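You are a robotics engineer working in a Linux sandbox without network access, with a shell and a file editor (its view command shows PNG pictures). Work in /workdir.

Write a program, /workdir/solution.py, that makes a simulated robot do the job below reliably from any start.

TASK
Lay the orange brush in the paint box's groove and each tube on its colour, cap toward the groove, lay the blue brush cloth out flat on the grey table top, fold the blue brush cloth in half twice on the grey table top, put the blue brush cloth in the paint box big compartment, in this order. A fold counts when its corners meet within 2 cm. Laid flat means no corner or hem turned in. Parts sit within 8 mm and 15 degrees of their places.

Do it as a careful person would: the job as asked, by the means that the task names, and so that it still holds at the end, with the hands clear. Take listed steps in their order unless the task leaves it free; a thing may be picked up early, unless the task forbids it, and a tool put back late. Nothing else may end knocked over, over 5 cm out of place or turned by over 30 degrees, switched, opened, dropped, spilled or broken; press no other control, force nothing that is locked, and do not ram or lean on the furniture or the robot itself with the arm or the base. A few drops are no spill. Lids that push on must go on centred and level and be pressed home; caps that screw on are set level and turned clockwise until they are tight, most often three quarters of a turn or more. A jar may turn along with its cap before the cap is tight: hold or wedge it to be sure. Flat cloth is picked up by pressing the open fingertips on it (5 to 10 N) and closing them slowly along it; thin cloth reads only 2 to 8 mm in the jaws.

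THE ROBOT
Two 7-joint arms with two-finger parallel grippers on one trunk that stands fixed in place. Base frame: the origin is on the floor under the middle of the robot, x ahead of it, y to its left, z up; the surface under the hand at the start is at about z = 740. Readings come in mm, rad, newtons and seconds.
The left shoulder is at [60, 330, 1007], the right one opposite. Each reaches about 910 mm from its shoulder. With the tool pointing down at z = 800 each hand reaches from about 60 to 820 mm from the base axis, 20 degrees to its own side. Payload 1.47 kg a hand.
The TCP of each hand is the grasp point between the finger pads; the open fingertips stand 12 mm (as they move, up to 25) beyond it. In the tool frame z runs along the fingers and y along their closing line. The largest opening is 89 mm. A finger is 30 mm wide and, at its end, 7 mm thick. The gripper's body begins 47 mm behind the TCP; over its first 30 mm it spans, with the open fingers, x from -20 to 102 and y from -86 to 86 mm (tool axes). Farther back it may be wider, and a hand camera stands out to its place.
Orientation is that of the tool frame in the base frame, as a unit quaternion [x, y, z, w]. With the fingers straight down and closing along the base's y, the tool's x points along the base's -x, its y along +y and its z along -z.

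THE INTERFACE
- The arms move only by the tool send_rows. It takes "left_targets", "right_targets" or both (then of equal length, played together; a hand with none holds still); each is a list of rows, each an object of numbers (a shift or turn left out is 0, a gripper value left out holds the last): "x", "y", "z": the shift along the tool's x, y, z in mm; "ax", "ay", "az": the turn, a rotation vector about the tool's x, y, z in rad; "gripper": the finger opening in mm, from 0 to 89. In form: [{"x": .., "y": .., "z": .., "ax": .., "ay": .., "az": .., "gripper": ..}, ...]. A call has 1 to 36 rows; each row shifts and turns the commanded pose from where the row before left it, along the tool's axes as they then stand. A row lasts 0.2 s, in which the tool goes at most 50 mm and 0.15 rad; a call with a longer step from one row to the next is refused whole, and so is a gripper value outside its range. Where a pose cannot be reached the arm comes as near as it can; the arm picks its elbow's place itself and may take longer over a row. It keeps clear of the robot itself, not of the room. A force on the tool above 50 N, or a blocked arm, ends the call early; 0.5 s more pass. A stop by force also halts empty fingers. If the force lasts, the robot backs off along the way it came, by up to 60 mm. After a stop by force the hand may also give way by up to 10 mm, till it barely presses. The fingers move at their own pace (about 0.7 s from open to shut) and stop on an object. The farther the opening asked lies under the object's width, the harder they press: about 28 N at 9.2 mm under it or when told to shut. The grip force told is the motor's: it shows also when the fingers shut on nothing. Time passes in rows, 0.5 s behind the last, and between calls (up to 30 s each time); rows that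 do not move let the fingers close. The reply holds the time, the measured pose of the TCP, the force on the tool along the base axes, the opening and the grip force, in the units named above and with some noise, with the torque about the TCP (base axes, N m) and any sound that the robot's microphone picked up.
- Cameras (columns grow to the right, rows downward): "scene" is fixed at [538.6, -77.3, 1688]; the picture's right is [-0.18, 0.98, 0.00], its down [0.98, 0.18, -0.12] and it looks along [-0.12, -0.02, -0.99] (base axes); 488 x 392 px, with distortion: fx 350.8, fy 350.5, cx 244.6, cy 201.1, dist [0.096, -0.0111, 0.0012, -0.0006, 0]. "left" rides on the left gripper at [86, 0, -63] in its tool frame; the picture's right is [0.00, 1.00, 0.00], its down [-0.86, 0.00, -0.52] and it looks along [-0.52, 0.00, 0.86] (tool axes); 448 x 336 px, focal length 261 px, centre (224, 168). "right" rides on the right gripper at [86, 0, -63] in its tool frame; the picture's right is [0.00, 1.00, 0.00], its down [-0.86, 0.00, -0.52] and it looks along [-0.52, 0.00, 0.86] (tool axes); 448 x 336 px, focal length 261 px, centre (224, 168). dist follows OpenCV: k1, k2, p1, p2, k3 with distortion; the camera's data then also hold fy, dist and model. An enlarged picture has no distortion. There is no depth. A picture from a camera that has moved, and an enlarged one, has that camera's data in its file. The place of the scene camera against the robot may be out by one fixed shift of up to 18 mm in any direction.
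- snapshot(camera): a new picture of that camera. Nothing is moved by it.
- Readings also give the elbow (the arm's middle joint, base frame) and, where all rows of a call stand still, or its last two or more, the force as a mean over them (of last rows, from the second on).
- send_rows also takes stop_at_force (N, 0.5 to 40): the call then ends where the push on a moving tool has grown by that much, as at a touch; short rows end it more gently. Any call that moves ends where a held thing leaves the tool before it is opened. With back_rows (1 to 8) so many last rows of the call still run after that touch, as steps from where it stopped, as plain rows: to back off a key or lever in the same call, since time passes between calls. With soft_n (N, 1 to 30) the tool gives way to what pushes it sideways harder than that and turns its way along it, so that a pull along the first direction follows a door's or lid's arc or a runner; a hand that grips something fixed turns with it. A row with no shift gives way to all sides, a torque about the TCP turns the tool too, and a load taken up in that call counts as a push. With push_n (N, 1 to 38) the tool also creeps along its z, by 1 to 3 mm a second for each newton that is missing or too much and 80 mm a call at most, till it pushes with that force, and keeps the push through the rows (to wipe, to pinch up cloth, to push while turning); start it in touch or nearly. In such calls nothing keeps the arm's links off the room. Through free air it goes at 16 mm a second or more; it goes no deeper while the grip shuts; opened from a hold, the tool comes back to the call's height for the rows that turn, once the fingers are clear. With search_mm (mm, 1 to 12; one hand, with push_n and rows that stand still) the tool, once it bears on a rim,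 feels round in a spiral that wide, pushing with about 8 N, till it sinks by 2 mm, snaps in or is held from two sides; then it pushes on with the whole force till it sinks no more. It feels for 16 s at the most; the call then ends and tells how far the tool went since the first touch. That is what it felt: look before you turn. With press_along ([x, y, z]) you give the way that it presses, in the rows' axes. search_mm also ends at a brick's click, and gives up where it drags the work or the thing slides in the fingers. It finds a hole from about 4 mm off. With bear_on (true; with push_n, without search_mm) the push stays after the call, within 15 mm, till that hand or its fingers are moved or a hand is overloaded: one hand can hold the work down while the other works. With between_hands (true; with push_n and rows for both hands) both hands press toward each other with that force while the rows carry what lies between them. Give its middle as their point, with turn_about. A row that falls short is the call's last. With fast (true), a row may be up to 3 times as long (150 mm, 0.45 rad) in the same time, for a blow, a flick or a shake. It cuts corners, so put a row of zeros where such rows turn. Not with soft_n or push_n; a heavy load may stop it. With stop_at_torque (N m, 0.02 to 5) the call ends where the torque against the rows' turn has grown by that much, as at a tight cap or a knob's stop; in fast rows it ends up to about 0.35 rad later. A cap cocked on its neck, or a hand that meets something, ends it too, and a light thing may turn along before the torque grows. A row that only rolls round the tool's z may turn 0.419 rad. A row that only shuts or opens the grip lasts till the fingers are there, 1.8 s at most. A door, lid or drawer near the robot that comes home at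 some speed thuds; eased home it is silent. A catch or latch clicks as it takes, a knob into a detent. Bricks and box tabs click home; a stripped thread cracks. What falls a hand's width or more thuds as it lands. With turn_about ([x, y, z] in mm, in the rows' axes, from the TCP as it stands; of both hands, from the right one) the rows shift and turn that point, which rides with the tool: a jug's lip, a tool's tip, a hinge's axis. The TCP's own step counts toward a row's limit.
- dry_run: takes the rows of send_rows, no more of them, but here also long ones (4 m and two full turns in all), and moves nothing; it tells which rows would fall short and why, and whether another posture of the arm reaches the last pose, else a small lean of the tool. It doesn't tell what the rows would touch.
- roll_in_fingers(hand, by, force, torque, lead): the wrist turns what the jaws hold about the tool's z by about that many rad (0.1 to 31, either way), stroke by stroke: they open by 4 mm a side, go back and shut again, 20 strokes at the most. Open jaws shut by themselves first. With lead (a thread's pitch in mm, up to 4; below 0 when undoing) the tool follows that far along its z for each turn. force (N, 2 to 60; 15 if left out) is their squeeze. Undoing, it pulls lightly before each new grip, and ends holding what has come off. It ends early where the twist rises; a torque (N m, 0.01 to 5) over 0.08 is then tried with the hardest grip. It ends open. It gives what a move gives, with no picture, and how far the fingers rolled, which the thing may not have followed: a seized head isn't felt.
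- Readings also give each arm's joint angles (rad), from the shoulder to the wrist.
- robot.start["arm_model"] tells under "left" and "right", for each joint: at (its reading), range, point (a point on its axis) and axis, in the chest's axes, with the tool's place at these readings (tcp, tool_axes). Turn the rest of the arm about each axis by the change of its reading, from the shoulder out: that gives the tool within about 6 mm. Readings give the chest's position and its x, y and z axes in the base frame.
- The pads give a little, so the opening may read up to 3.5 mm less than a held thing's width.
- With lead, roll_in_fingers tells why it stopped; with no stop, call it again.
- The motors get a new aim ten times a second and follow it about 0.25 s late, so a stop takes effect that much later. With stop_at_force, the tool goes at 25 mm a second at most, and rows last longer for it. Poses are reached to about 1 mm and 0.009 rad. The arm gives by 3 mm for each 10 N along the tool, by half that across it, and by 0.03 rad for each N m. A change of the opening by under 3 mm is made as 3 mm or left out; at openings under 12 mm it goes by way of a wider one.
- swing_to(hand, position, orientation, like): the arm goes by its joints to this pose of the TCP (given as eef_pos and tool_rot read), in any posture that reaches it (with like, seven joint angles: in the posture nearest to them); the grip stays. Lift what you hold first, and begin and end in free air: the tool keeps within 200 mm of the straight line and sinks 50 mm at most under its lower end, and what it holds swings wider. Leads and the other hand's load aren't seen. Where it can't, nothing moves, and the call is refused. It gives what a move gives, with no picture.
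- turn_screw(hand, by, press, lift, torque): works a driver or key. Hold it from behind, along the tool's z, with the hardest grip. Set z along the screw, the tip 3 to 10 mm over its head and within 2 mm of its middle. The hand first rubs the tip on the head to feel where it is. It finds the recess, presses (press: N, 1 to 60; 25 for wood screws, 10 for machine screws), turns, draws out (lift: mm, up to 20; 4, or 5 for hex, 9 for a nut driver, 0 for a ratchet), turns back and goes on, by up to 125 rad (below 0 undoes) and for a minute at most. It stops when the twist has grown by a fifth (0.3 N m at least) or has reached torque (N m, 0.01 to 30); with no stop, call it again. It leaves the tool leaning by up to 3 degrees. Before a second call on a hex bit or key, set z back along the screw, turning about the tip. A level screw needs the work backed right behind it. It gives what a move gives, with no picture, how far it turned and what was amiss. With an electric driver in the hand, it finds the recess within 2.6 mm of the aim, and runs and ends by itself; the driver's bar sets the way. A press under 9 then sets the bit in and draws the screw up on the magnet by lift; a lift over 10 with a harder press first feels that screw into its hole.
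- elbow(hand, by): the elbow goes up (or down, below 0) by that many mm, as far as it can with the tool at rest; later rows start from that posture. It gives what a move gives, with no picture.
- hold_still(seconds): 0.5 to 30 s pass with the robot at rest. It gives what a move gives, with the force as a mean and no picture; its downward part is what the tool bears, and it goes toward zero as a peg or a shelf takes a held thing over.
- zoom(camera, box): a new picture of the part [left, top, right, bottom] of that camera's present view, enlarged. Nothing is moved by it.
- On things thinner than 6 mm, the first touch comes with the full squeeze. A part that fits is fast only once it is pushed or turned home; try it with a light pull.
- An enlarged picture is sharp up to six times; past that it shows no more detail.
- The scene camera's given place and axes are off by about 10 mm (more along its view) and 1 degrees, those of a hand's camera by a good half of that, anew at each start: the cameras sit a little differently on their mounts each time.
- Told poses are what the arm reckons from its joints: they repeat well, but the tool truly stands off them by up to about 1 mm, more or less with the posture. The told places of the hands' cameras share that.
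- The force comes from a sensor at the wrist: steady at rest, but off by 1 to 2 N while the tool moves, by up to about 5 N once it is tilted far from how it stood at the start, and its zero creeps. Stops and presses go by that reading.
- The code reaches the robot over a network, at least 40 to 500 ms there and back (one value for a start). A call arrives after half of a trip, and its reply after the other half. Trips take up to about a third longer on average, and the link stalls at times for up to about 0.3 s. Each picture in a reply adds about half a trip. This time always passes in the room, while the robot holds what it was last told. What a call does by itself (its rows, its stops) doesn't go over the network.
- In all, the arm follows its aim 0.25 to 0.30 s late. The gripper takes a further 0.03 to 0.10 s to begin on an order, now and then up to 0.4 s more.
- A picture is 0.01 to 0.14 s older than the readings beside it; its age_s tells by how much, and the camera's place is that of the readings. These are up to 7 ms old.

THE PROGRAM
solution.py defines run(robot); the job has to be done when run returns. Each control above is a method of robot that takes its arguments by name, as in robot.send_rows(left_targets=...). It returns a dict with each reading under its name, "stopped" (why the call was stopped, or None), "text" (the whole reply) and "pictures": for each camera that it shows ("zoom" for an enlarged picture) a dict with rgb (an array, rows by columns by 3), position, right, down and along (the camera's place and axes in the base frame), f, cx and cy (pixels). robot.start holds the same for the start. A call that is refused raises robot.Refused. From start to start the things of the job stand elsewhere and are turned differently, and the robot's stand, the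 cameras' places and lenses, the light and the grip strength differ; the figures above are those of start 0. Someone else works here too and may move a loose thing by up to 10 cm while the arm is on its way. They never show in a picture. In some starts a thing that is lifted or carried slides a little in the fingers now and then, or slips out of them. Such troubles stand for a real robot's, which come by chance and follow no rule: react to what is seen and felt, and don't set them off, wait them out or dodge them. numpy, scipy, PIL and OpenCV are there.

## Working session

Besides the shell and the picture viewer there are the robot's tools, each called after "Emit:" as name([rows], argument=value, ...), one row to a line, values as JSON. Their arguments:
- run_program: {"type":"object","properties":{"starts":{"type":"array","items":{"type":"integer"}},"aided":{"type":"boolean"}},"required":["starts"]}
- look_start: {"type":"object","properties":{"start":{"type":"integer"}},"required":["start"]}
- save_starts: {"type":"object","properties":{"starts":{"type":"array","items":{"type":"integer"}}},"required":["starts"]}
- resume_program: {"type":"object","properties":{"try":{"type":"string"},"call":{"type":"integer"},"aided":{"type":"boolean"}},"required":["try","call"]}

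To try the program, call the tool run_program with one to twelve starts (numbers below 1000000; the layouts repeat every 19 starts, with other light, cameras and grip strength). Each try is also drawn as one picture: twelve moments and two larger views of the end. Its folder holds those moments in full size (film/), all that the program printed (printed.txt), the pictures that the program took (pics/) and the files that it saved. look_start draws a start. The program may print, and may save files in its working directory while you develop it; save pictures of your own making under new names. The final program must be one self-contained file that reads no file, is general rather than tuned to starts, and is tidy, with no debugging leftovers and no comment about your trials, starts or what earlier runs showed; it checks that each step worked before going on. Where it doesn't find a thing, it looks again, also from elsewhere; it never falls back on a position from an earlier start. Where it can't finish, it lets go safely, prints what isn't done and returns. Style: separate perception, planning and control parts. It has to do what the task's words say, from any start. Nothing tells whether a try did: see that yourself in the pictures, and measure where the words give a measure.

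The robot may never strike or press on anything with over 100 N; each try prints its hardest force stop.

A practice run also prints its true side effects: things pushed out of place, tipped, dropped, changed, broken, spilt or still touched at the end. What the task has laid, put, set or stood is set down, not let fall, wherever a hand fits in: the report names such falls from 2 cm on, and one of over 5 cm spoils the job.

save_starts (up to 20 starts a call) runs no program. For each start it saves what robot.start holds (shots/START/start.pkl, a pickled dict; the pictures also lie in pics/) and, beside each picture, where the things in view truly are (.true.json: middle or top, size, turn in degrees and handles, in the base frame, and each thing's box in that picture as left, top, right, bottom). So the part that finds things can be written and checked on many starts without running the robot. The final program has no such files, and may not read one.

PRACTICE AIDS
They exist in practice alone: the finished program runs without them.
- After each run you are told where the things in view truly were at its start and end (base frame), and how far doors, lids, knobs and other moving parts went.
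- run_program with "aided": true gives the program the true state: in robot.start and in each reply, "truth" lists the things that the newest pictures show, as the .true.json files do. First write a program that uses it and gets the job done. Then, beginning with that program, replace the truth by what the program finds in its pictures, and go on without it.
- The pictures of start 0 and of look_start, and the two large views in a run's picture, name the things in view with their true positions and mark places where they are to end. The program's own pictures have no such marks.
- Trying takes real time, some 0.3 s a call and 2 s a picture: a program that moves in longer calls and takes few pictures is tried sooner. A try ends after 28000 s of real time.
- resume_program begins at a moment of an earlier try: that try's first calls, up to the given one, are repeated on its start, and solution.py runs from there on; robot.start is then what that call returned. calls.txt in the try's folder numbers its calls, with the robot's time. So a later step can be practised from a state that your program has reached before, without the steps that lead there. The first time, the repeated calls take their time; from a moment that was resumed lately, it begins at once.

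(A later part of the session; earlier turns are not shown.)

```bash
cd /workdir && cat src/h_job.py src/e_cloth.py
```

```text
# ======================================================================================================================
# The job
# ======================================================================================================================

WORK_AREA = ((560.0, 0.0), 450.0)
TOLERANCE = (8.0, math.radians(15))
PUSHING_YAWS = {"left": PI, "right": 0.4 - PI}
PULLING_YAWS = {"left": 1.5 * PI - 0.5, "right": -0.5 * PI}


class Job:
    def __init__(self, robot):
        self.arms = Arms(robot)
        self.eyes = Eyes(robot)
        self.box = None
        self.slots = None
        self.parts = {}
        self.lifted_at = Counter()
        self.misses = Counter()
        self.cloth = None

    # ---- Looking ----

    def look_down(self, hand, xy, height):
        self.arms.rest(*(other for other in HANDS if other != hand))
        self.arms.travel({hand: camera_pose(hand, np.clip(xy, (380, -550), (680, 550)), height)})
        return self.eyes.look(hand)

    def look_round(self):
        self.arms.rest(*HANDS)
        return self.eyes.look("scene")

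    def search_box(self):
        """A rough place of the box, from the scene camera or else from a hand over one place after another."""
        view = self.look_round()
        box = find_box(view, *WORK_AREA, turns(4))
        if box:
            self.eyes.balanced(view, box)
        for hand, y in (("left", 150), ("left", 350), ("right", -50), ("right", -250)):
            box = box or find_box(self.look_down(hand, (400, y), 520), (450, y), 220, turns(4))
        if not box:
            raise Unfinished("the paint box is not to be seen")
        return box

    def approach_box(self, hand, guess):
        """A view of the box from straight above and its rough place in that view, or None."""
        for offset, height in (((-40, 0), 430), ((-25, 20), 400), ((-55, -25), 480)):
            view = self.look_down(hand, guess.to_base(offset), height)
            box = find_box(view, guess.xy, 140, turns(2, guess.yaw, 0.3))
            if box and distance(box.xy, guess.xy) < 50:
                return self.eyes.balanced(view, box), box
            guess = box or guess
        return None

    def survey(self):
        """Finds the box, reads its labels, and learns from it how the hands' cameras sit on their mounts."""
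        for _ in range(3):
            guess, views, guesses, slots = self.search_box(), [], [], None
            for hand in HANDS[::-1]:
                found = self.approach_box(hand, guess)
                if not found:
                    break
                view, guess = found
                slots = slots or read_labels(view, guess)
                views.append(view)
                for pose in calibration_poses(hand, guess):
                    self.arms.travel({hand: pose})
                    views.append(self.eyes.look(hand))
                guesses += [guess] * (len(views) - len(guesses))
            if found and slots:
                box, mounts, misfit = calibrate(views, guesses, slots)
                if misfit < 1.6:
                    self.box, self.slots = box, slots
                    self.eyes.mounts.update(mounts)
                    return
        raise Unfinished("the paint box is not plain to see")

    def see_box(self, offset=(-25, 0), height=410):
        """Follows the box, wherever it may have been moved, and gives a view of it from straight above."""
        for attempt in range(4):
            view = self.look_down("left", self.box.to_base(offset), height + 25 * attempt)
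            box = fit_box(view, self.box)
            if not box:
                rough = find_box(view, self.box.xy, 140, turns(2, self.box.yaw, 0.6))
                box = rough and fit_box(view, rough)
                self.box = box or rough or (self.search_box() if attempt else self.box)
            if box and distance(view.position[:2], box.to_base(offset)) < 60:
                self.box = box
                return view
        raise Unfinished("the paint box is not plain to see")

    def see_layout(self):
        """The box and the parts; one that is missing is looked for from two more places."""
        self.parts = {}
        for offset, height in (((-25, 0), 410), ((20, 30), 460), ((-60, -30), 370)):
            view = self.see_box(offset, height)
            for name in COLOURS + (BRUSH,):
                others = [place for other, place in self.parts.items() if BRUSH not in (name, other)]
                place = self.parts.get(name) or find_part(view, name, self.box.xy, 230, others)
                if place:
                    self.parts[name] = place
            if len(self.parts) == len(PATTERNS):
                break
        return Layout(self.box, dict(sorted(self.parts.items(), key=lambda part: self.lifted_at[part[0]])))

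    def see_cloth(self, hand, xy):
        """Finds the cloth from straight above: first at xy, then where some of it shows."""
        for attempt in range(3):
            view = self.look_down(hand, xy, 520 + 30 * attempt)
            cloth = find_cloth(view, xy, 400)
            if cloth and (cloth.whole or attempt):
                self.cloth = cloth
                return cloth
            cloth = cloth or find_cloth(self.look_round(), WORK_AREA[0], 700)
            xy = cloth.centre if cloth else xy + (0, -200)
        raise Unfinished("the cloth is not to be seen")

    def reach_cloth(self, hand, plan):
        """Brings the hands over the cloth by plan(cloth) -> (work, poses), and plans anew if it has been moved."""
        settled = False
        for _ in range(4):
            cloth = self.cloth
            work, poses = plan(cloth)
            self.arms.hover(poses, twist=0.9)
            raised = 3 if cloth.is_flat() and not covers_box(cloth, self.box) else 20
            if settled or all(cloth.still_there(self.eyes.look(looking), raised) for looking in poses):
                return work
            settled = distance(self.see_cloth(hand, cloth.centre).centre, cloth.centre) < 8
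        raise Unfinished("the cloth does not keep still")

    # ---- The brush and the tubes ----

    def uncover(self):
        """Slides the cloth off the box, where it hides the brush."""
        self.see_cloth("left", self.box.to_base((200, -20)))
        for _ in range(3):
            if not covers_box(self.cloth, self.box):
                return
            self.slide_cloth("left", lambda cloth: tracks_off_box(cloth, self.box), PUSHING_YAWS, 12)
            self.see_cloth("left", self.cloth.centre + (90, -70))
        if covers_box(self.cloth, self.box):
            raise Unfinished("the cloth stays on the box")

    def goals(self):
        return {name: part_goal(name, place, self.box, self.slots) for name, place in self.parts.items()}

    def misplaced(self, mm, rad):
        """The parts that are not seen at their places: the brush first, then the tubes from the walls inward."""
        goals = self.goals()
        order = [BRUSH] + sorted(COLOURS, key=lambda colour: -abs(SLOT_V[self.slots[colour]]))
        return [name for name in order
                if name not in goals or not sits_at(name, self.parts[name], goals[name], mm, rad)]

    def transfer(self, name, layout, crowding=0.0):
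        """One try at carrying a part to its place. False if the fingers have no room at it."""
        goal, misses = self.goals()[name], self.misses[name]
        plan = plan_transfer("left", name, layout, goal, misses, crowding)
        if not plan:
            return False
        self.arms.hover({"left": plan.take.at_height(HOVER_Z + 5, OPEN)})
        finer = confirm_part(self.eyes.look("left"), name, self.parts[name])
        if finer:
            layout.parts[name] = finer
            plan = plan_transfer("left", name, layout, goal, misses, crowding) or plan
        self.misses[name] += 1
        if (finer or misses) and self.arms.take("left", plan, (0.0, 1.5, -1.5)[misses % 3]):
            self.arms.lay("left", plan)
            self.lifted_at[name], self.misses[name] = self.arms.reading["time_s"], 0
        return True

    def nudge(self, name, layout):
        """One try at drawing a part along its groove or slot. False if it does not lie there."""
        goal = self.goals()[name]
        plan = plan_nudge(name, layout, goal)
        if not plan:
            return False
        track, top = plan
        yaw = jaw_yaw(goal.axes[0], wrist_middle("left", goal.xy))
        self.arms.hover({"left": air_pose("left", track[0], HOVER_Z, yaw, 0)})
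        self.arms.slide({"left": track}, {"left": yaw}, 3, top, 3)
        return True

    def stow_parts(self):
        """Looks, and does the safest thing that helps, till all parts are at their places."""
        attempts = Counter()
        while True:
            layout, goals = self.see_layout(), self.goals()
            todo = [name for name in self.misplaced(6.0, 0.17) if name in goals and attempts[name] < 10
                    and layout.is_free(name, goals[name]) and not layout.is_covered(name)]
            todo.sort(key=lambda name: self.misses[name] // 2)
            ways = (self.transfer, self.nudge, partial(self.transfer, crowding=8.0))
            tried = next((name for way in ways for name in todo if way(name, layout)), None)
            if not tried:
                break
            attempts[tried] += 1
        if self.misplaced(*TOLERANCE):
            raise Unfinished("not at its place: " + ", ".join(self.misplaced(*TOLERANCE)))

    # ---- The cloth ----

    def slide_cloth(self, looking_hand, plan_tracks, yaws, step):
        def plan(cloth):
            tracks = plan_tracks(cloth)
            return tracks, {hand: air_pose(hand, tracks[hand][0], HOVER_Z, yaws[hand], OPEN) for hand in HANDS}

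        self.arms.slide(self.reach_cloth(looking_hand, plan), yaws, step)

    def lay_flat(self):
        """Draws the cloth out beside the box; if it does not lie flat then, it is drawn away and back again."""
        goal = folding_place(self.box)
        self.see_cloth("left", self.cloth.centre)
        for attempt in range(3):
            if attempt:
                self.slide_cloth("right", tracks_to_smooth, PUSHING_YAWS, 15)
                self.see_cloth("right", self.cloth.centre + (80, 0))
            self.slide_cloth("left", partial(tracks_to_spread, goal=goal), PULLING_YAWS, 20)
            if self.see_cloth("right", goal + (180, 0)).is_flat():
                return
        raise Unfinished("the cloth does not lie flat")

    def handle_cloth(self, plan_work):
        """Does plan_work(cloth) -> {hand: handling}; a pinch that fails is tried again, and harder."""
        def plan(cloth):
            work = plan_work(cloth)
            return work, {hand: w.pinch.pose(w.pinch.opening).at_height(HOVER_Z, OPEN) for hand, w in work.items()}

        for harder in range(4):
            work = self.reach_cloth("right", plan)
            if self.arms.pinch({hand: w.pinch for hand, w in work.items()}, harder):
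                return self.arms.handle(work)
            self.see_cloth("right", self.cloth.centre)
        raise Unfinished("the fingers get no hold of the cloth")

    def fold(self, plan_work, folds, shift):
        """Makes one more fold, which shifts the cloth's middle by about so much; again if it has stayed as it was."""
        for _ in range(3):
            self.handle_cloth(plan_work)
            if self.see_cloth("right", self.cloth.centre + shift).measures(folds):
                return
            if not self.cloth.measures(folds - 1):
                break
        raise Unfinished("the fold has not come out true")

    def put_in_box(self):
        for _ in range(3):
            self.see_box()
            self.handle_cloth(lambda cloth: carry_to_box(cloth, self.box))
            self.see_layout()
            if covers_box(self.see_cloth("left", self.box.to_base((COMPARTMENT_U, 0))), self.box):
                break
        if not (self.cloth.lies_in(self.box) and self.cloth.measures(2, 35)):
            raise Unfinished("the cloth does not lie folded in the compartment")

    def check_parts(self):
        if self.misplaced(*TOLERANCE):
            self.stow_parts()


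def run(robot):
    """Does the steps in their order. Whatever stops them, the hands let go and what is left undone is named."""
    job = Job(robot)
    steps = [("finding the paint box", job.survey),
             ("drawing the cloth off the box", job.uncover),
             ("laying the brush and the tubes in their places", job.stow_parts),
             ("laying the cloth flat", job.lay_flat),
             ("folding the cloth in half", partial(job.fold, first_fold, 1, (30, 0))),
             ("folding it in half again", partial(job.fold, second_fold, 2, (0, -70))),
             ("putting the cloth in the big compartment", job.put_in_box),
             ("making sure that the brush and the tubes are still in their places", job.check_parts)]
    for done, (_, step) in enumerate(steps):
        try:
            step()
        except Exception as trouble:
            print(f"Stopped: {trouble}. Not done: {'; '.join(name for name, _ in steps[done:])}.")
            break
    else:
        print("Done.")
    job.arms.clear()
# ---- The cloth ----

NEAR_LEFT, NEAR_RIGHT, FAR_RIGHT, FAR_LEFT = range(4)


class Cloth:
    """The cloth's outline from above. Its corners run near left, near right, far right, far left."""

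    def __init__(self, rim, real, area):
        self.rim = rim[real]
        self.area = area
        self.whole = real.mean() > 0.97
        rough = self._widest_quadrilateral(rim)
        self.corners = np.array([self._sharpen(rough, k) for k in range(4)])
        self.centre = self.corners.mean(0)

    @staticmethod
    def _widest_quadrilateral(rim):
        hull = cv2.convexHull(rim.astype(np.float32))[:, 0].astype(float)
        corners = np.array([hull[np.linalg.norm(hull - p, axis=1).argmin()]
                            for p in cv2.boxPoints(cv2.minAreaRect(hull.astype(np.float32)))])
        corners = corners[np.argsort([angle_of(c - corners.mean(0)) for c in corners])]
        for k in 2 * list(range(4)):
            corners[k] = hull[(hull @ left_of(corners[k - 1] - corners[(k + 1) % 4])).argmax()]
        sides = np.roll(corners, -1, 0) - corners
        return np.roll(corners, -int(np.argmin([unit(side)[1] for side in sides])), 0)

    def _sharpen(self, rough, k):
        """Where the two hems that lead to a corner would meet."""
        normals, offsets = [], []
        for other in (rough[k - 1], rough[(k + 1) % 4]):
            own = Place(rough[k], angle_of(other - rough[k])).to_own(self.rim)
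            points = self.rim[(own[:, 0] > 15) & (own[:, 0] < 85) & (abs(own[:, 1]) < 0.8 * own[:, 0])
                              & (abs(own[:, 1]) < 35)]
            if len(points) < 25:
                return rough[k]
            line = cv2.fitLine(points.astype(np.float32), cv2.DIST_HUBER, 1.0, 0.01, 0.01).ravel()
            normals.append(left_of(line[:2]))
            offsets.append(normals[-1] @ line[2:])
        corner = np.linalg.lstsq(normals, offsets, rcond=None)[0]
        return corner if distance(corner, rough[k]) < 40 else rough[k]

    def side(self, k):
        """From corner k to the next one."""
        return self.corners[(k + 1) % 4] - self.corners[k % 4]

    def middle(self, k):
        return self.corners[k] + self.side(k) / 2

    @property
    def lengths(self):
        return np.array([np.linalg.norm(self.side(k)) for k in range(4)])

    @property
    def gaps(self):
        """How far the cloth stays from each corner: much where one is turned in."""
        return np.linalg.norm(self.rim[:, None] - self.corners, axis=2).min(0)

    def inside(self, k, along_next, along_last):
        """The point that far from corner k along its two hems."""
        return self.corners[k] + along_next * unit(self.side(k)) - along_last * unit(self.side(k - 1))

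    def is_flat(self):
        """Whether the outline is the whole rectangle, with no corner or hem turned in."""
        return self.measures(0, 13) and self.gaps.max() < 12 and self.area > 0.93 * np.prod(CLOTH_SIDES)

    def measures(self, folds, slack=24):
        """Whether the outline has the sides that so many folds leave."""
        long, short = np.array(CLOTH_SIDES) / (2 if folds > 0 else 1, 2 if folds > 1 else 1)
        return self.whole and abs(self.lengths - (short, long, short, long)).max() < slack

    def lies_in(self, box):
        """Whether the outline keeps within the walls of the big compartment."""
        return np.all(abs(box.to_own(self.rim) - (COMPARTMENT_U, 0)) < COMPARTMENT_HALF + 16)

    def still_there(self, view, raised, slack=7.0):
        """Whether what another view shows of the outline lies where it did. Its edges may be raised by so much."""
        for k in range(4):
            inward = left_of(unit(self.side(k)))
            own = Place(self.corners[k], angle_of(self.side(k))).to_own(self.rim)
            hem = self.rim[(own[:, 0] > 20) & (own[:, 0] < self.lengths[k] - 20) & (abs(own[:, 1]) < 15)]
            hem = hem[np.linalg.norm(hem - view.position[:2], axis=1) < 1.2 * (view.position[2] - TABLE_Z)]
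            inner, outer = (np.array([at(hem + way * inward, TABLE_Z + up) for up in (1, raised)])
                            for way in (slack, -slack))
            shown = np.all(view.sees(inner) & view.sees(outer), 0)
            contrast = view.sample("cloth", inner).max(0) - view.sample("cloth", outer).min(0)
            if shown.sum() > 30 and contrast[shown].mean() < 0.4:
                return False
        return True


def find_cloth(view, centre, half, z=TABLE_Z + 1):
    """The largest patch of the cloth's colour within half of the centre, or None."""
    chart = Chart(centre, half, z, max(1.0, half / 400))
    shown = view.sees(chart.points)
    mask = ((view.sample("cloth", chart.points) > 0.5) & shown).astype(np.uint8)
    for operation, mm in ((cv2.MORPH_OPEN, 3), (cv2.MORPH_CLOSE, 13)):
        size = 2 * int(mm / 2 / chart.step) + 1
        mask = cv2.morphologyEx(mask, operation, cv2.getStructuringElement(cv2.MORPH_ELLIPSE, (size, size)))
    contours = cv2.findContours(mask, cv2.RETR_EXTERNAL, cv2.CHAIN_APPROX_NONE)[0]
    contour = max(contours, key=cv2.contourArea, default=None)
    area = 0.0 if contour is None else cv2.contourArea(contour) * chart.step ** 2
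    if area < 0.1 * np.prod(CLOTH_SIDES):
        return None
    cells = contour[:, 0, ::-1]
    real = ndimage.binary_erosion(shown, iterations=3)[tuple(cells.T)]
    return Cloth(chart.xy(cells), real, area) if real.any() else None


class Eyes:
    """The cameras, with what has been learnt of their mounts and their colour casts."""

    def __init__(self, robot):
        self.robot = robot
        self.mounts = {camera: np.zeros(6) for camera in HANDS + ("scene",)}
        self.balances = {camera: np.ones(3) for camera in self.mounts}

    def view(self, camera, pic):
        return View(camera, pic, self.mounts[camera], self.balances[camera])

    def look(self, camera):
        return self.view(camera, self.robot.snapshot(camera=camera)["pictures"][camera])

    def balanced(self, view, box):
        """Takes the camera's colour cast from the table round the box, and gives the view without it."""
        self.balances[view.camera] = self.balances[view.camera] * grey_balance(view, box)
        return self.view(view.camera, view.pic)
```

```bash
cd /workdir && cat src/f_plan.py
```

```text
# ======================================================================================================================
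# Planning
# ======================================================================================================================

HOVER_Z = TABLE_Z + 125.0
TRAVEL_Z = TABLE_Z + 260.0


def lean_matrix(lean):
    return Rotation.from_rotvec([lean[1], -lean[0], 0.0]).as_matrix()


class Pose:
    """A pose of the TCP. The yaw is the heading of the tool's -x with the fingers down, counted on through full turns
    as the wrist does; the lean is the way and angle by which the fingers point off the vertical."""

    def __init__(self, p, yaw, lean=(0.0, 0.0), opening=None):
        self.p = np.array(p, float)
        self.yaw = float(yaw)
        self.lean = np.array(lean, float)
        self.opening = opening

    @property
    def axes(self):
        c, s = heading(self.yaw)
        return lean_matrix(self.lean) @ np.array([[-c, -s, 0.0], [-s, c, 0.0], [0.0, 0.0, -1.0]])

    def at_height(self, z, opening=None):
        return Pose(at(self.p, z), self.yaw, self.lean, opening)

    def raised(self, dz, opening=None):
        return self.at_height(self.p[2] + dz, opening)

    def toward(self, other, share):
        return Pose(self.p + (other.p - self.p) * share, self.yaw + (other.yaw - self.yaw) * share,
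                    self.lean + (other.lean - self.lean) * share, other.opening)


def finger_length(opening):
    """How far the fingertips stand beyond the TCP; they swing on links, and reach farthest when nearly shut."""
    return math.sqrt(55.0 ** 2 - (opening / 2 - 9) ** 2) - 30.04


def wrist_middle(hand, xy):
    """The yaw in the middle of the wrist's range, which is a little under a full turn wide."""
    return angle_of(np.asarray(xy)[:2] - SHOULDER[hand][:2]) + SIDE[hand] * PI


def wrist_yaw(hand, xy, yaw):
    middle = wrist_middle(hand, xy)
    return middle + wrap(yaw - middle)


def reach_lean(hand, p):
    """The least outward lean of the fingers with which the arm reaches a point."""
    out = np.asarray(p)[:2] - SHOULDER[hand][:2]
    for lean in np.arange(0.0, 1.0, 0.02):
        c, s = heading(lean)
        if math.hypot(np.linalg.norm(out) - 247 * s - 76 * c, p[2] + 247 * c - 76 * s - SHOULDER[hand][2]) < 638:
            break
    return unit(out) * lean


def air_pose(hand, xy, z, yaw, opening=None):
    return Pose(at(xy, z), yaw, reach_lean(hand, at(xy, z)), opening)


def tip_pose(hand, xy, z, yaw, span, lean=(0.0, 0.0), opening=None):
    """The pose that has the middle of the fingertips, span apart, over xy and their lowest edge at z."""
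    pose = Pose((0, 0, 0), yaw, reach_lean(hand, at(xy, z + 24)) + lean, opening)
    axes = pose.axes
    pose.p = at(xy, z + abs(axes[2, 0]) * 15 + abs(axes[2, 1]) * (span / 2 + 7)) - axes[:, 2] * finger_length(span)
    return pose


def camera_pose(hand, xy, height, yaw=PI, lean=CAMERA_LEAN):
    """The pose that has the hand's camera that high over a point; at the full lean it looks straight down."""
    pose = Pose((0, 0, 0), wrist_yaw(hand, xy, yaw), -heading(yaw) * lean, OPEN)
    pose.p = at(xy, TABLE_Z + height) - pose.axes @ CAMERA_IN_TOOL
    return pose


def easy_posture(hand, pose):
    """Joint angles with the elbow over the line from the shoulder to the hand, far from the joints' ends."""
    azimuth = angle_of(pose.p[:2] - SHOULDER[hand][:2])
    return [-SIDE[hand] * azimuth, 0.3, 0.0, 1.6, 0.0, 1.4, SIDE[hand] * (pose.yaw - wrist_middle(hand, pose.p))]


def rest_pose(hand, yaw=None):
    """Out of the other hand's way and of the cameras' view."""
    xy = SHOULDER[hand][:2] + (270, 230 * SIDE[hand])
    middle = wrist_middle(hand, xy)
    return Pose(at(xy, TRAVEL_Z), middle if yaw is None else np.clip(yaw, middle - 2.6, middle + 2.6), opening=OPEN)


def calibration_poses(hand, box):
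    """Views of the labels from different heights and sides, after the one from straight above."""
    def over(u, v, height, turn, lean):
        return camera_pose(hand, box.to_base((u, v)), height, box.yaw + turn, lean)

    if hand == "left":
        return [over(-75, -60, 240, PI / 2, 0.25), over(-20, 0, 190, PI, 0.0), over(-75, 60, 240, -PI / 2, 0.25)]
    return [over(-75, 40, 240, -PI / 2, 0.25)]


# ---- The brush and the tubes ----

def part_goal(name, place, box, slots):
    if name == BRUSH:
        return box.moved(GROOVE_U, 0, PI / 2 if wrap(place.yaw - box.yaw) > 0 else -PI / 2)
    return box.moved(SLOT_U, SLOT_V[slots[name]])


def sits_at(name, place, goal, mm, rad):
    return place.near(goal, mm, rad, PI if name == BRUSH else 2 * PI)


def half_length(name):
    return BRUSH_HALF if name == BRUSH else TUBE_HALF


def part_section(name, along):
    """The height of the axis, the half width and the half height along a part that lies on the box's floor."""
    if name == BRUSH:
        return BRUSH_Z, brush_half_width(along), brush_half_width(along)
    return TUBE_Z + 0.13 * along, tube_half_width(along), np.interp(along, (-47, 0, 34, 40), (1, 8, 12.5, 9))


def part_points(name, place):
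    """Points under the middle of a part."""
    along = np.arange(4 - half_length(name), half_length(name) - 4, 2.0)
    return place.to_base(np.vstack([np.c_[along, share * part_section(name, along)[1]]
                                    for share in np.linspace(-0.7, 0.7, 5)]))


def part_faces(name, place, points):
    """For points of the plane: where along a part they lie, and the heights of its two sides (NaN beside it)."""
    along, across = place.to_own(points).T
    axis, width, height = part_section(name, along)
    depth = np.where((abs(along) < half_length(name)) & (abs(across) < width), height, np.nan)
    depth *= np.sqrt(np.maximum(1 - (across / width) ** 2, 0))
    return along, np.maximum(axis - depth, FLOOR_Z), axis + depth


def box_height(box, points):
    """The height of the box's top surface, or of the table, at points of the plane."""
    u, v = box.to_own(points).T
    out = np.maximum(abs(u) - BOX_HALF[0], abs(v) - BOX_HALF[1])
    rib = (abs(u[:, None] - STRIP_U).min(1) < 1.5) | ((u < STRIP_U[0]) & (abs(v[:, None] - DIVIDER_V).min(1) < 1.5))
    return np.select([out > 0, out > -BOX_WALL, rib], [TABLE_Z, RIM_Z, RIB_Z], FLOOR_Z)


class Layout:
    """The box and the parts in and round it, as a height map. Of two parts that overlap, the later one is on top."""

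    def __init__(self, box, parts):
        self.box = box
        self.parts = {}
        self.rises = {}
        for name, place in parts.items():
            self.rises[name] = self._resting_rise(name, place)
            self.parts[name] = place

    def _resting_rise(self, name, place):
        """How far above the box's floor a part rests on what is under it, as a function of the place along it."""
        points = part_points(name, place)
        along, under, _ = part_faces(name, place, points)
        slopes = np.linspace(-0.4, 0.4, 81)
        middles = (self.height(points) - under - slopes[:, None] * along).max(1)
        best = np.argmin(middles + 5 * abs(slopes))
        return np.poly1d([slopes[best], middles[best]])

    def top(self, name, points):
        along, _, upper = part_faces(name, self.parts[name], points)
        return np.nan_to_num(upper + self.rises[name](along), nan=TABLE_Z)

    def height(self, points, without=None):
        return np.max([box_height(self.box, points)]
                      + [self.top(name, points) for name in self.parts if name != without], 0)

    def is_free(self, name, place):
        """Whether no other part takes up that place."""
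        points = part_points(name, place)
        return np.mean(self.height(points, name) > box_height(self.box, points)) < 0.03

    def is_covered(self, name):
        points = part_points(name, self.parts[name])
        return any(np.mean(self.top(other, points) > self.top(name, points) + 5) > 0.03 for other in self.parts)

    def lowest_tips(self, name, grip, opening, margin):
        """How low the fingertips can go and shut at a grip. A finger is 7 mm thick at its end, and 13 from 8 mm up."""
        lowest = []
        for thickness, above in ((7.0, 0.0), (13.0, 8.0)):
            across = np.linspace(0.3 * opening, opening / 2 + thickness + margin, 12)
            points = grip.to_base(grid(np.linspace(-15 - margin, 15 + margin, 17), np.r_[across, -across]))
            lowest.append(self.height(points, name).max() + 1.5 - above)
        return max(lowest)


class Hold(NamedTuple):
    """Where the fingers' middle stands along a part and where they touch it, how far below its axis their tips go, and
    by how much they may stay higher than that."""
    along: float
    touch: float
    depth: float
    slack: float


BRUSH_HOLDS = [Hold(along, math.copysign(max(abs(along) - 15, 0), along), 2.5, 2.0)
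               for along in (0, 15, -15, 30, -30, 50, -50)]
TUBE_HOLDS = [Hold(along, along - 15, 2.0, 1.5) for along in (16, 8, 24, 0)] + [Hold(55, 46, 5.0, 3.5)]

# How much wider than the part the fingers open, and how far off its axis they stand. The brush rolls out of their way.
BRUSH_FITS = grid((7, 5), np.arange(-6, 6.1, 1.0))
TUBE_FITS = [(play, share * play) for play, share in grid((12, 8, 5), (0.0, -0.25, 0.25, -0.45, 0.45))]


class Transfer(NamedTuple):
    """How a part is taken, carried and laid down. A touch may stop the fingers up to slack above the taking pose."""
    take: Pose
    slack: float
    opening: float
    width: float
    way: list
    lay: Pose


def plan_transfer(hand, name, layout, goal, misses, crowding):
    """The best way to bring a part to its goal, or None where the fingers have no room. After misses they try another
    hold, and deeper. With some crowding (mm) they may come down on the flanks of other things and wedge them aside."""
    place, rise = layout.parts[name], layout.rises[name]
    holds, fits = (BRUSH_HOLDS, BRUSH_FITS) if name == BRUSH else (TUBE_HOLDS, TUBE_FITS)
    liked = (0, 0, 50, -50) if name == BRUSH else (16, 55)
    options = []
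    for hold in holds:
        axis, half_width, _ = part_section(name, hold.touch)
        width, above = 2 * float(half_width), rise(hold.touch)
        deep = axis + above - hold.depth
        lay_cost, spot, lay_tips = min(lay_options(name, layout, goal, hold.along, width), key=lambda option: option[0])
        for play, shift in fits:
            grip = place.moved(hold.along, shift)
            lack = layout.lowest_tips(name, grip, width + play, 1.5) - deep
            if lack <= hold.slack + crowding and wrist_yaws(hand, grip, spot):
                tips = deep + np.clip(lack, -np.clip(above, 0, min(5 + 3 * misses, 12)), hold.slack)
                cost = (0.15 * abs(hold.along - liked[misses % len(liked)]) - 0.5 * play + 0.4 * abs(shift)
                        + max(lack, 0) + lay_cost)
                options.append((cost, grip, tips, spot, max(lay_tips, tips - above + 1.0), play, width,
                                deep + hold.slack))
    if not options:
        return None
    _, grip, tips, spot, lay_tips, play, width, highest = min(options, key=lambda option: option[0])
    yaws = wrist_yaws(hand, grip, spot)
    take = air_pose(hand, grip.xy, tips + finger_length(width), yaws[0])
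    lay = air_pose(hand, spot.xy, lay_tips + finger_length(width), yaws[1])
    lift = max(32.0 - rise([-half_length(name), half_length(name)]).min(), 12.0)
    way = carrying_way(hand, layout.box, take, lay, max(take.p[2] + lift, RIM_Z + 4 + finger_length(width)))
    return Transfer(take, max(highest - tips, 1.5) + crowding, width + play, width, way, lay)


def carrying_way(hand, box, take, lay, z):
    """Low, and well inside the walls while the hand turns, so that a part that slips falls neither far nor out."""
    u, v = box.to_own(take.toward(lay, 0.6).p)
    clear_v = BOX_HALF[1] - 70 * min(abs(lay.yaw - take.yaw), 1.0)
    turned = air_pose(hand, box.to_base((u, np.clip(v, -clear_v, clear_v))), z, take.toward(lay, 0.8).yaw)
    return [take.at_height(z), turned, lay.at_height(z)]


def wrist_yaws(hand, grip, spot):
    """The yaws for taking and laying a part, both within the wrist's range, or None."""
    for flip in (PI, 0.0):
        yaws = [wrist_yaw(hand, place.xy, place.yaw + flip) for place in (grip, spot)]
        if all(abs(yaw - wrist_middle(hand, place.xy)) < PI - 0.2 for yaw, place in zip(yaws, (grip, spot))):
            return yaws
    return None


def lay_options(name, layout, goal, along, width):
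    """(cost, place of the grip, fingertip height): by a wall a tube is turned a little to make room for a finger."""
    for aside in (0.0,) if name == BRUSH else (0.0, 5.0, -5.0):
        spot = goal.moved(along, aside, aside / (TUBE_HALF + along) if aside else 0.0)
        tips = max(RIB_Z + 1.5, layout.lowest_tips(name, spot, width + 4, 0.3))
        yield 0.7 * abs(aside) + 0.5 * (tips - RIB_Z), spot, tips


def plan_nudge(name, layout, goal):
    """For a part in its own groove or slot but not far enough along: (fingertip track, its height), or
    None."""
    place, rise = layout.parts[name], layout.rises[name](16.0)
    along, across = goal.to_own(place.xy)
    if not (3 < abs(along) < 30 and abs(across) < 7 and rise < 5 and sits_at(name, place, goal, 31, 0.15)):
        return None
    axis, _, height = part_section(name, 16.0)
    return [place.to_base((16, 0)), place.to_base((16, 0)) - along * goal.axes[0]], axis + height + rise


# ---- The cloth ----

SPINE_X = 410.0


def covers_box(cloth, box, margin=10.0):
    return bool(np.any(np.all(abs(box.to_own(cloth.rim)) < BOX_HALF + margin, axis=1)))


def tracks_off_box(cloth, box):
    """For each hand, where it presses on the cloth beyond the box and where it slides to, to draw the cloth off."""
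    own = box.to_own(cloth.corners)
    aside = np.clip(cloth.centre[1] - 60, -100, 90) - cloth.centre[1]
    tracks = {}
    for hand, near, far in (("left", NEAR_LEFT, FAR_LEFT), ("right", NEAR_RIGHT, FAR_RIGHT)):
        hem = own[far] - own[near]
        press = (own[near] + hem * max(BOX_HALF[0] + 69 - own[near][0], 25) / hem[0]
                 - SIDE[hand] * 45 * left_of(unit(hem)))
        tracks[hand] = list(box.to_base([press, press + (max(BOX_HALF[0] + 52 - own[near][0], 0), aside)]))
    return tracks


def folding_place(box):
    """The middle of the flat cloth's near hem: to the right of the box, where both hands reach all of the cloth."""
    y = box.to_base(BOX_HALF * [(1, -1), (-1, -1)])[:, 1].min() - 43 - CLOTH_SIDES[1] / 2
    return np.array([260.0 if y < -230 else 280.0, y])


def bezier(points, count):
    points, order = np.array(points, float), len(points) - 1
    return [sum(math.comb(order, i) * t ** i * (1 - t) ** (order - i) * points[i] for i in range(order + 1))
            for t in np.linspace(0, 1, count)]


def tracks_to_spread(cloth, goal):
    """For each hand, a track from a near corner: round the box, then toward the robot, which draws the cloth flat."""
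    left, right = cloth.inside(NEAR_LEFT, 22, 20), cloth.inside(NEAR_RIGHT, 20, 22)
    start, end = (left + right) / 2, goal + (20, 0)
    bend = (start[0], end[1] - np.clip(start[1] - end[1], -10, 10))
    middles = bezier([start, bend, bend, (max(start[0] - 60, end[0]), end[1])], 5) + [end]
    spans = np.linspace(distance(left, right) / 2, CLOTH_SIDES[1] / 2 - 22.5, len(middles))
    angles = np.linspace(angle_of(left - right), PI / 2, len(middles))
    return {hand: [m + SIDE[hand] * s * heading(a) for m, s, a in zip(middles, spans, angles)] for hand in HANDS}


def tracks_to_smooth(cloth):
    """For each hand, a track from a far corner, away from the robot and out to the cloth's full width."""
    left, right = cloth.inside(FAR_LEFT, 22, 25), cloth.inside(FAR_RIGHT, 25, 22)
    end, span = (left + right) / 2 + (80, 0), np.array([0, CLOTH_SIDES[1] / 2 - 25])
    return {"left": [left, end + span], "right": [right, end - span]}


def pat(hand, xy, yaw):
    """The shut fingers come down on a pucker of the cloth, and go up again."""
    return [tip_pose(hand, xy, TABLE_Z + up, yaw, 0, opening=0) for up in (55, 55, 50, 14, 6, 2, 2, 8, 100)]


class Pinch(NamedTuple):
    """How a hand takes up flat cloth: where, along which line and from what opening its fingers shut, and between what
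    limits they read when they have all the layers evenly. Set on the cloth, two fingers raise a ridge of its top layer
    alone. At an edge, the outer finger stands on the table and pushes all layers against the inner one."""
    hand: str
    held: np.ndarray
    inward: np.ndarray
    yaw: float
    opening: float
    at_edge: bool
    force: float
    reads: tuple

    def middle(self, opening):
        return self.held - self.at_edge * self.inward * (max(opening, 6.0) / 2 - 3.0)

    def pose(self, opening, dz=0.0):
        lean = self.at_edge * self.inward * math.asin(2.0 / (max(opening, 24.0) + 7))
        return tip_pose(self.hand, self.middle(opening), TABLE_Z + 3 + dz, self.yaw, self.opening, lean, opening)

    def closing(self):
        poses = [self.pose(opening) for opening in np.r_[np.linspace(self.opening, 0, 9), 0, 0]]
        return [pose.at_height(poses[0].p[2], pose.opening) for pose in poses]

    def undoing(self):
        poses = [self.pose(opening, up) for opening, up in ((20, 6), (35, 6), (self.opening, 8), (self.opening, 60))]
        return poses + pat(self.hand, self.middle(0.8 * self.opening), self.yaw)


def jaw_yaw(line, near):
    """The yaw, nearest to a given one, at which the fingers shut along a line."""
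    return near + wrap(angle_of(line) - PI / 2 - near, PI)


class Handling(NamedTuple):
    """One hand's work on the cloth: the pinch, the way with the cloth in hand, and the way out as the fingers open."""
    pinch: Pinch
    way: list
    out: list


# The opening fingers go on over a pinched edge that is laid down, and leave it flat: (ahead, up, lean, opening).
WAY_OUT = ((3, 0, 1, 14), (10, 1, 1, 30), (22, 6, 0.8, 45), (38, 25, 0.4, 45), (38, 100, 0, 45))


def first_fold(cloth):
    """The hands lift the cloth by the middles of its long hems till it hangs doubled, and lay it down toward the robot.
    Then they pat the ends of the fold, where the pinch may have left a dent."""
    ahead = unit(cloth.side(FAR_LEFT) - cloth.side(NEAR_RIGHT))
    hang = CLOTH_SIDES[0] / 2 - 18
    run = 1.5 * hang

    def handling(hand, middle):
        held = middle + 24 * unit(cloth.centre - middle)
        goal = held + (SPINE_X - cloth.centre[0], 0)
        pinch = Pinch(hand, held, ahead, jaw_yaw(ahead, SIDE[hand] * 1.5 * PI), opening=48, at_edge=False, force=7,
                      reads=(1.2, OPEN))

        def pose(on, up, lean=0.0, opening=None):
            return tip_pose(hand, goal + on * ahead, TABLE_Z + up, pinch.yaw, opening or 6, -0.4 * lean * ahead,
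                            opening)

        way = [tip_pose(hand, held, TABLE_Z + 0.6 * hang, pinch.yaw, 6), pose(-run - 30, hang + 25), pose(-run, hang),
               pose(-0.45 * run, 0.45 * hang, 0.5), pose(-18, 14, 1), pose(0, 8, 1)]
        out = [pose(on, 8 + up, lean, opening) for on, up, lean, opening in WAY_OUT[:-1]]
        return Handling(pinch, way, out + pat(hand, goal + 4 * ahead + 7 * unit(middle - held), pinch.yaw))

    return {"left": handling("left", cloth.middle(FAR_LEFT)), "right": handling("right", cloth.middle(NEAR_RIGHT))}


def second_fold(cloth):
    """One hand takes both layers of the left hem in the middle, turns them over and lays them on the right hem.
    It turns a little on the way, since the stiffer folded edge takes up more length in the bend."""
    bite = 52.0
    inward = unit(cloth.side(NEAR_LEFT) - cloth.side(FAR_RIGHT))
    start = cloth.inside(FAR_LEFT, 90, 0) + (bite - 3) * inward
    end = cloth.inside(FAR_RIGHT, 0, 90) - (bite - 4) * inward
    pinch = Pinch("right", start, inward, jaw_yaw(inward, -PI), opening=bite + 11, at_edge=True, force=9,
                  reads=(3.0, 9.0))

    def pose(xy, up, share, opening=None):
        return tip_pose("right", xy, TABLE_Z + 10 + up, pinch.yaw + 0.12 * share, opening or 6, -0.75 * share * inward,
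                        opening)

    arc = ((0.12, 38), (0.3, 77), (0.5, 90), (0.75, 58), (0.9, 22), (1, 0))
    out = ((3.5, 0, 1, 14), (14, 0.5, 0.8, 35), (26, 1, 0.6, 53), (47, 3, 0.4, 53), (67, 28, 0.2, 53), (47, 90, 0, 53))
    return {"right": Handling(pinch, [pose(start + share * (end - start), up, share) for share, up in arc],
                              [pose(end + on * inward, up, share, opening) for on, up, share, opening in out])}


def carry_to_box(cloth, box):
    """The folded cloth is taken by the corner where its folds cross, which ties all layers together. It is drawn low
    over the box's wall, since they would fan out if it hung, and at last along its diagonal, which sets it straight."""
    bite = 65.0
    corner, tip = cloth.corners[NEAR_LEFT], cloth.corners[FAR_RIGHT]
    inward = unit(tip - corner)
    held = corner + (bite - 3) * inward
    lying = Place(cloth.centre, angle_of(cloth.side(NEAR_RIGHT) - cloth.side(FAR_LEFT)))
    (u0, v0), (u1, v1) = box.to_own(held), lying.to_own(held) + (COMPARTMENT_U + 6, 5)
    turn = wrap(box.yaw - lying.yaw)
    hand = min(HANDS, key=lambda hand: max(distance(p, SHOULDER[hand][:2]) for p in (held, box.to_base((u1, v1)))))
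    yaw = jaw_yaw(inward, wrist_middle(hand, box.to_base((u0, v0 / 2))))
    pinch = Pinch(hand, held, inward, yaw, opening=bite + 8, at_edge=True, force=12, reads=(3.2, OPEN))

    def pose(u, v, up, twist, lean=0.0, opening=None, on=0.0):
        back = heading(angle_of(inward) + turn + twist)
        return tip_pose(hand, box.to_base((u, v)) - on * back, TABLE_Z + up, yaw + turn + twist, opening or 8,
                        0.2 * lean * back, opening)

    way = [pose(u0, v0 + 40, 52, -turn), pose(COMPARTMENT_U, -190, 52, -0.3),
           pose(COMPARTMENT_U + 40, v1 - 120, 52, -0.3), pose(u1 + 17, v1 - 15, 47, 0.12), pose(u1, v1, 18, 0.12, 1)]
    out = [pose(u1, v1, 18 + up, 0.12, lean, opening, on) for on, up, lean, opening in WAY_OUT]
    return {hand: Handling(pinch, way, out)}
```

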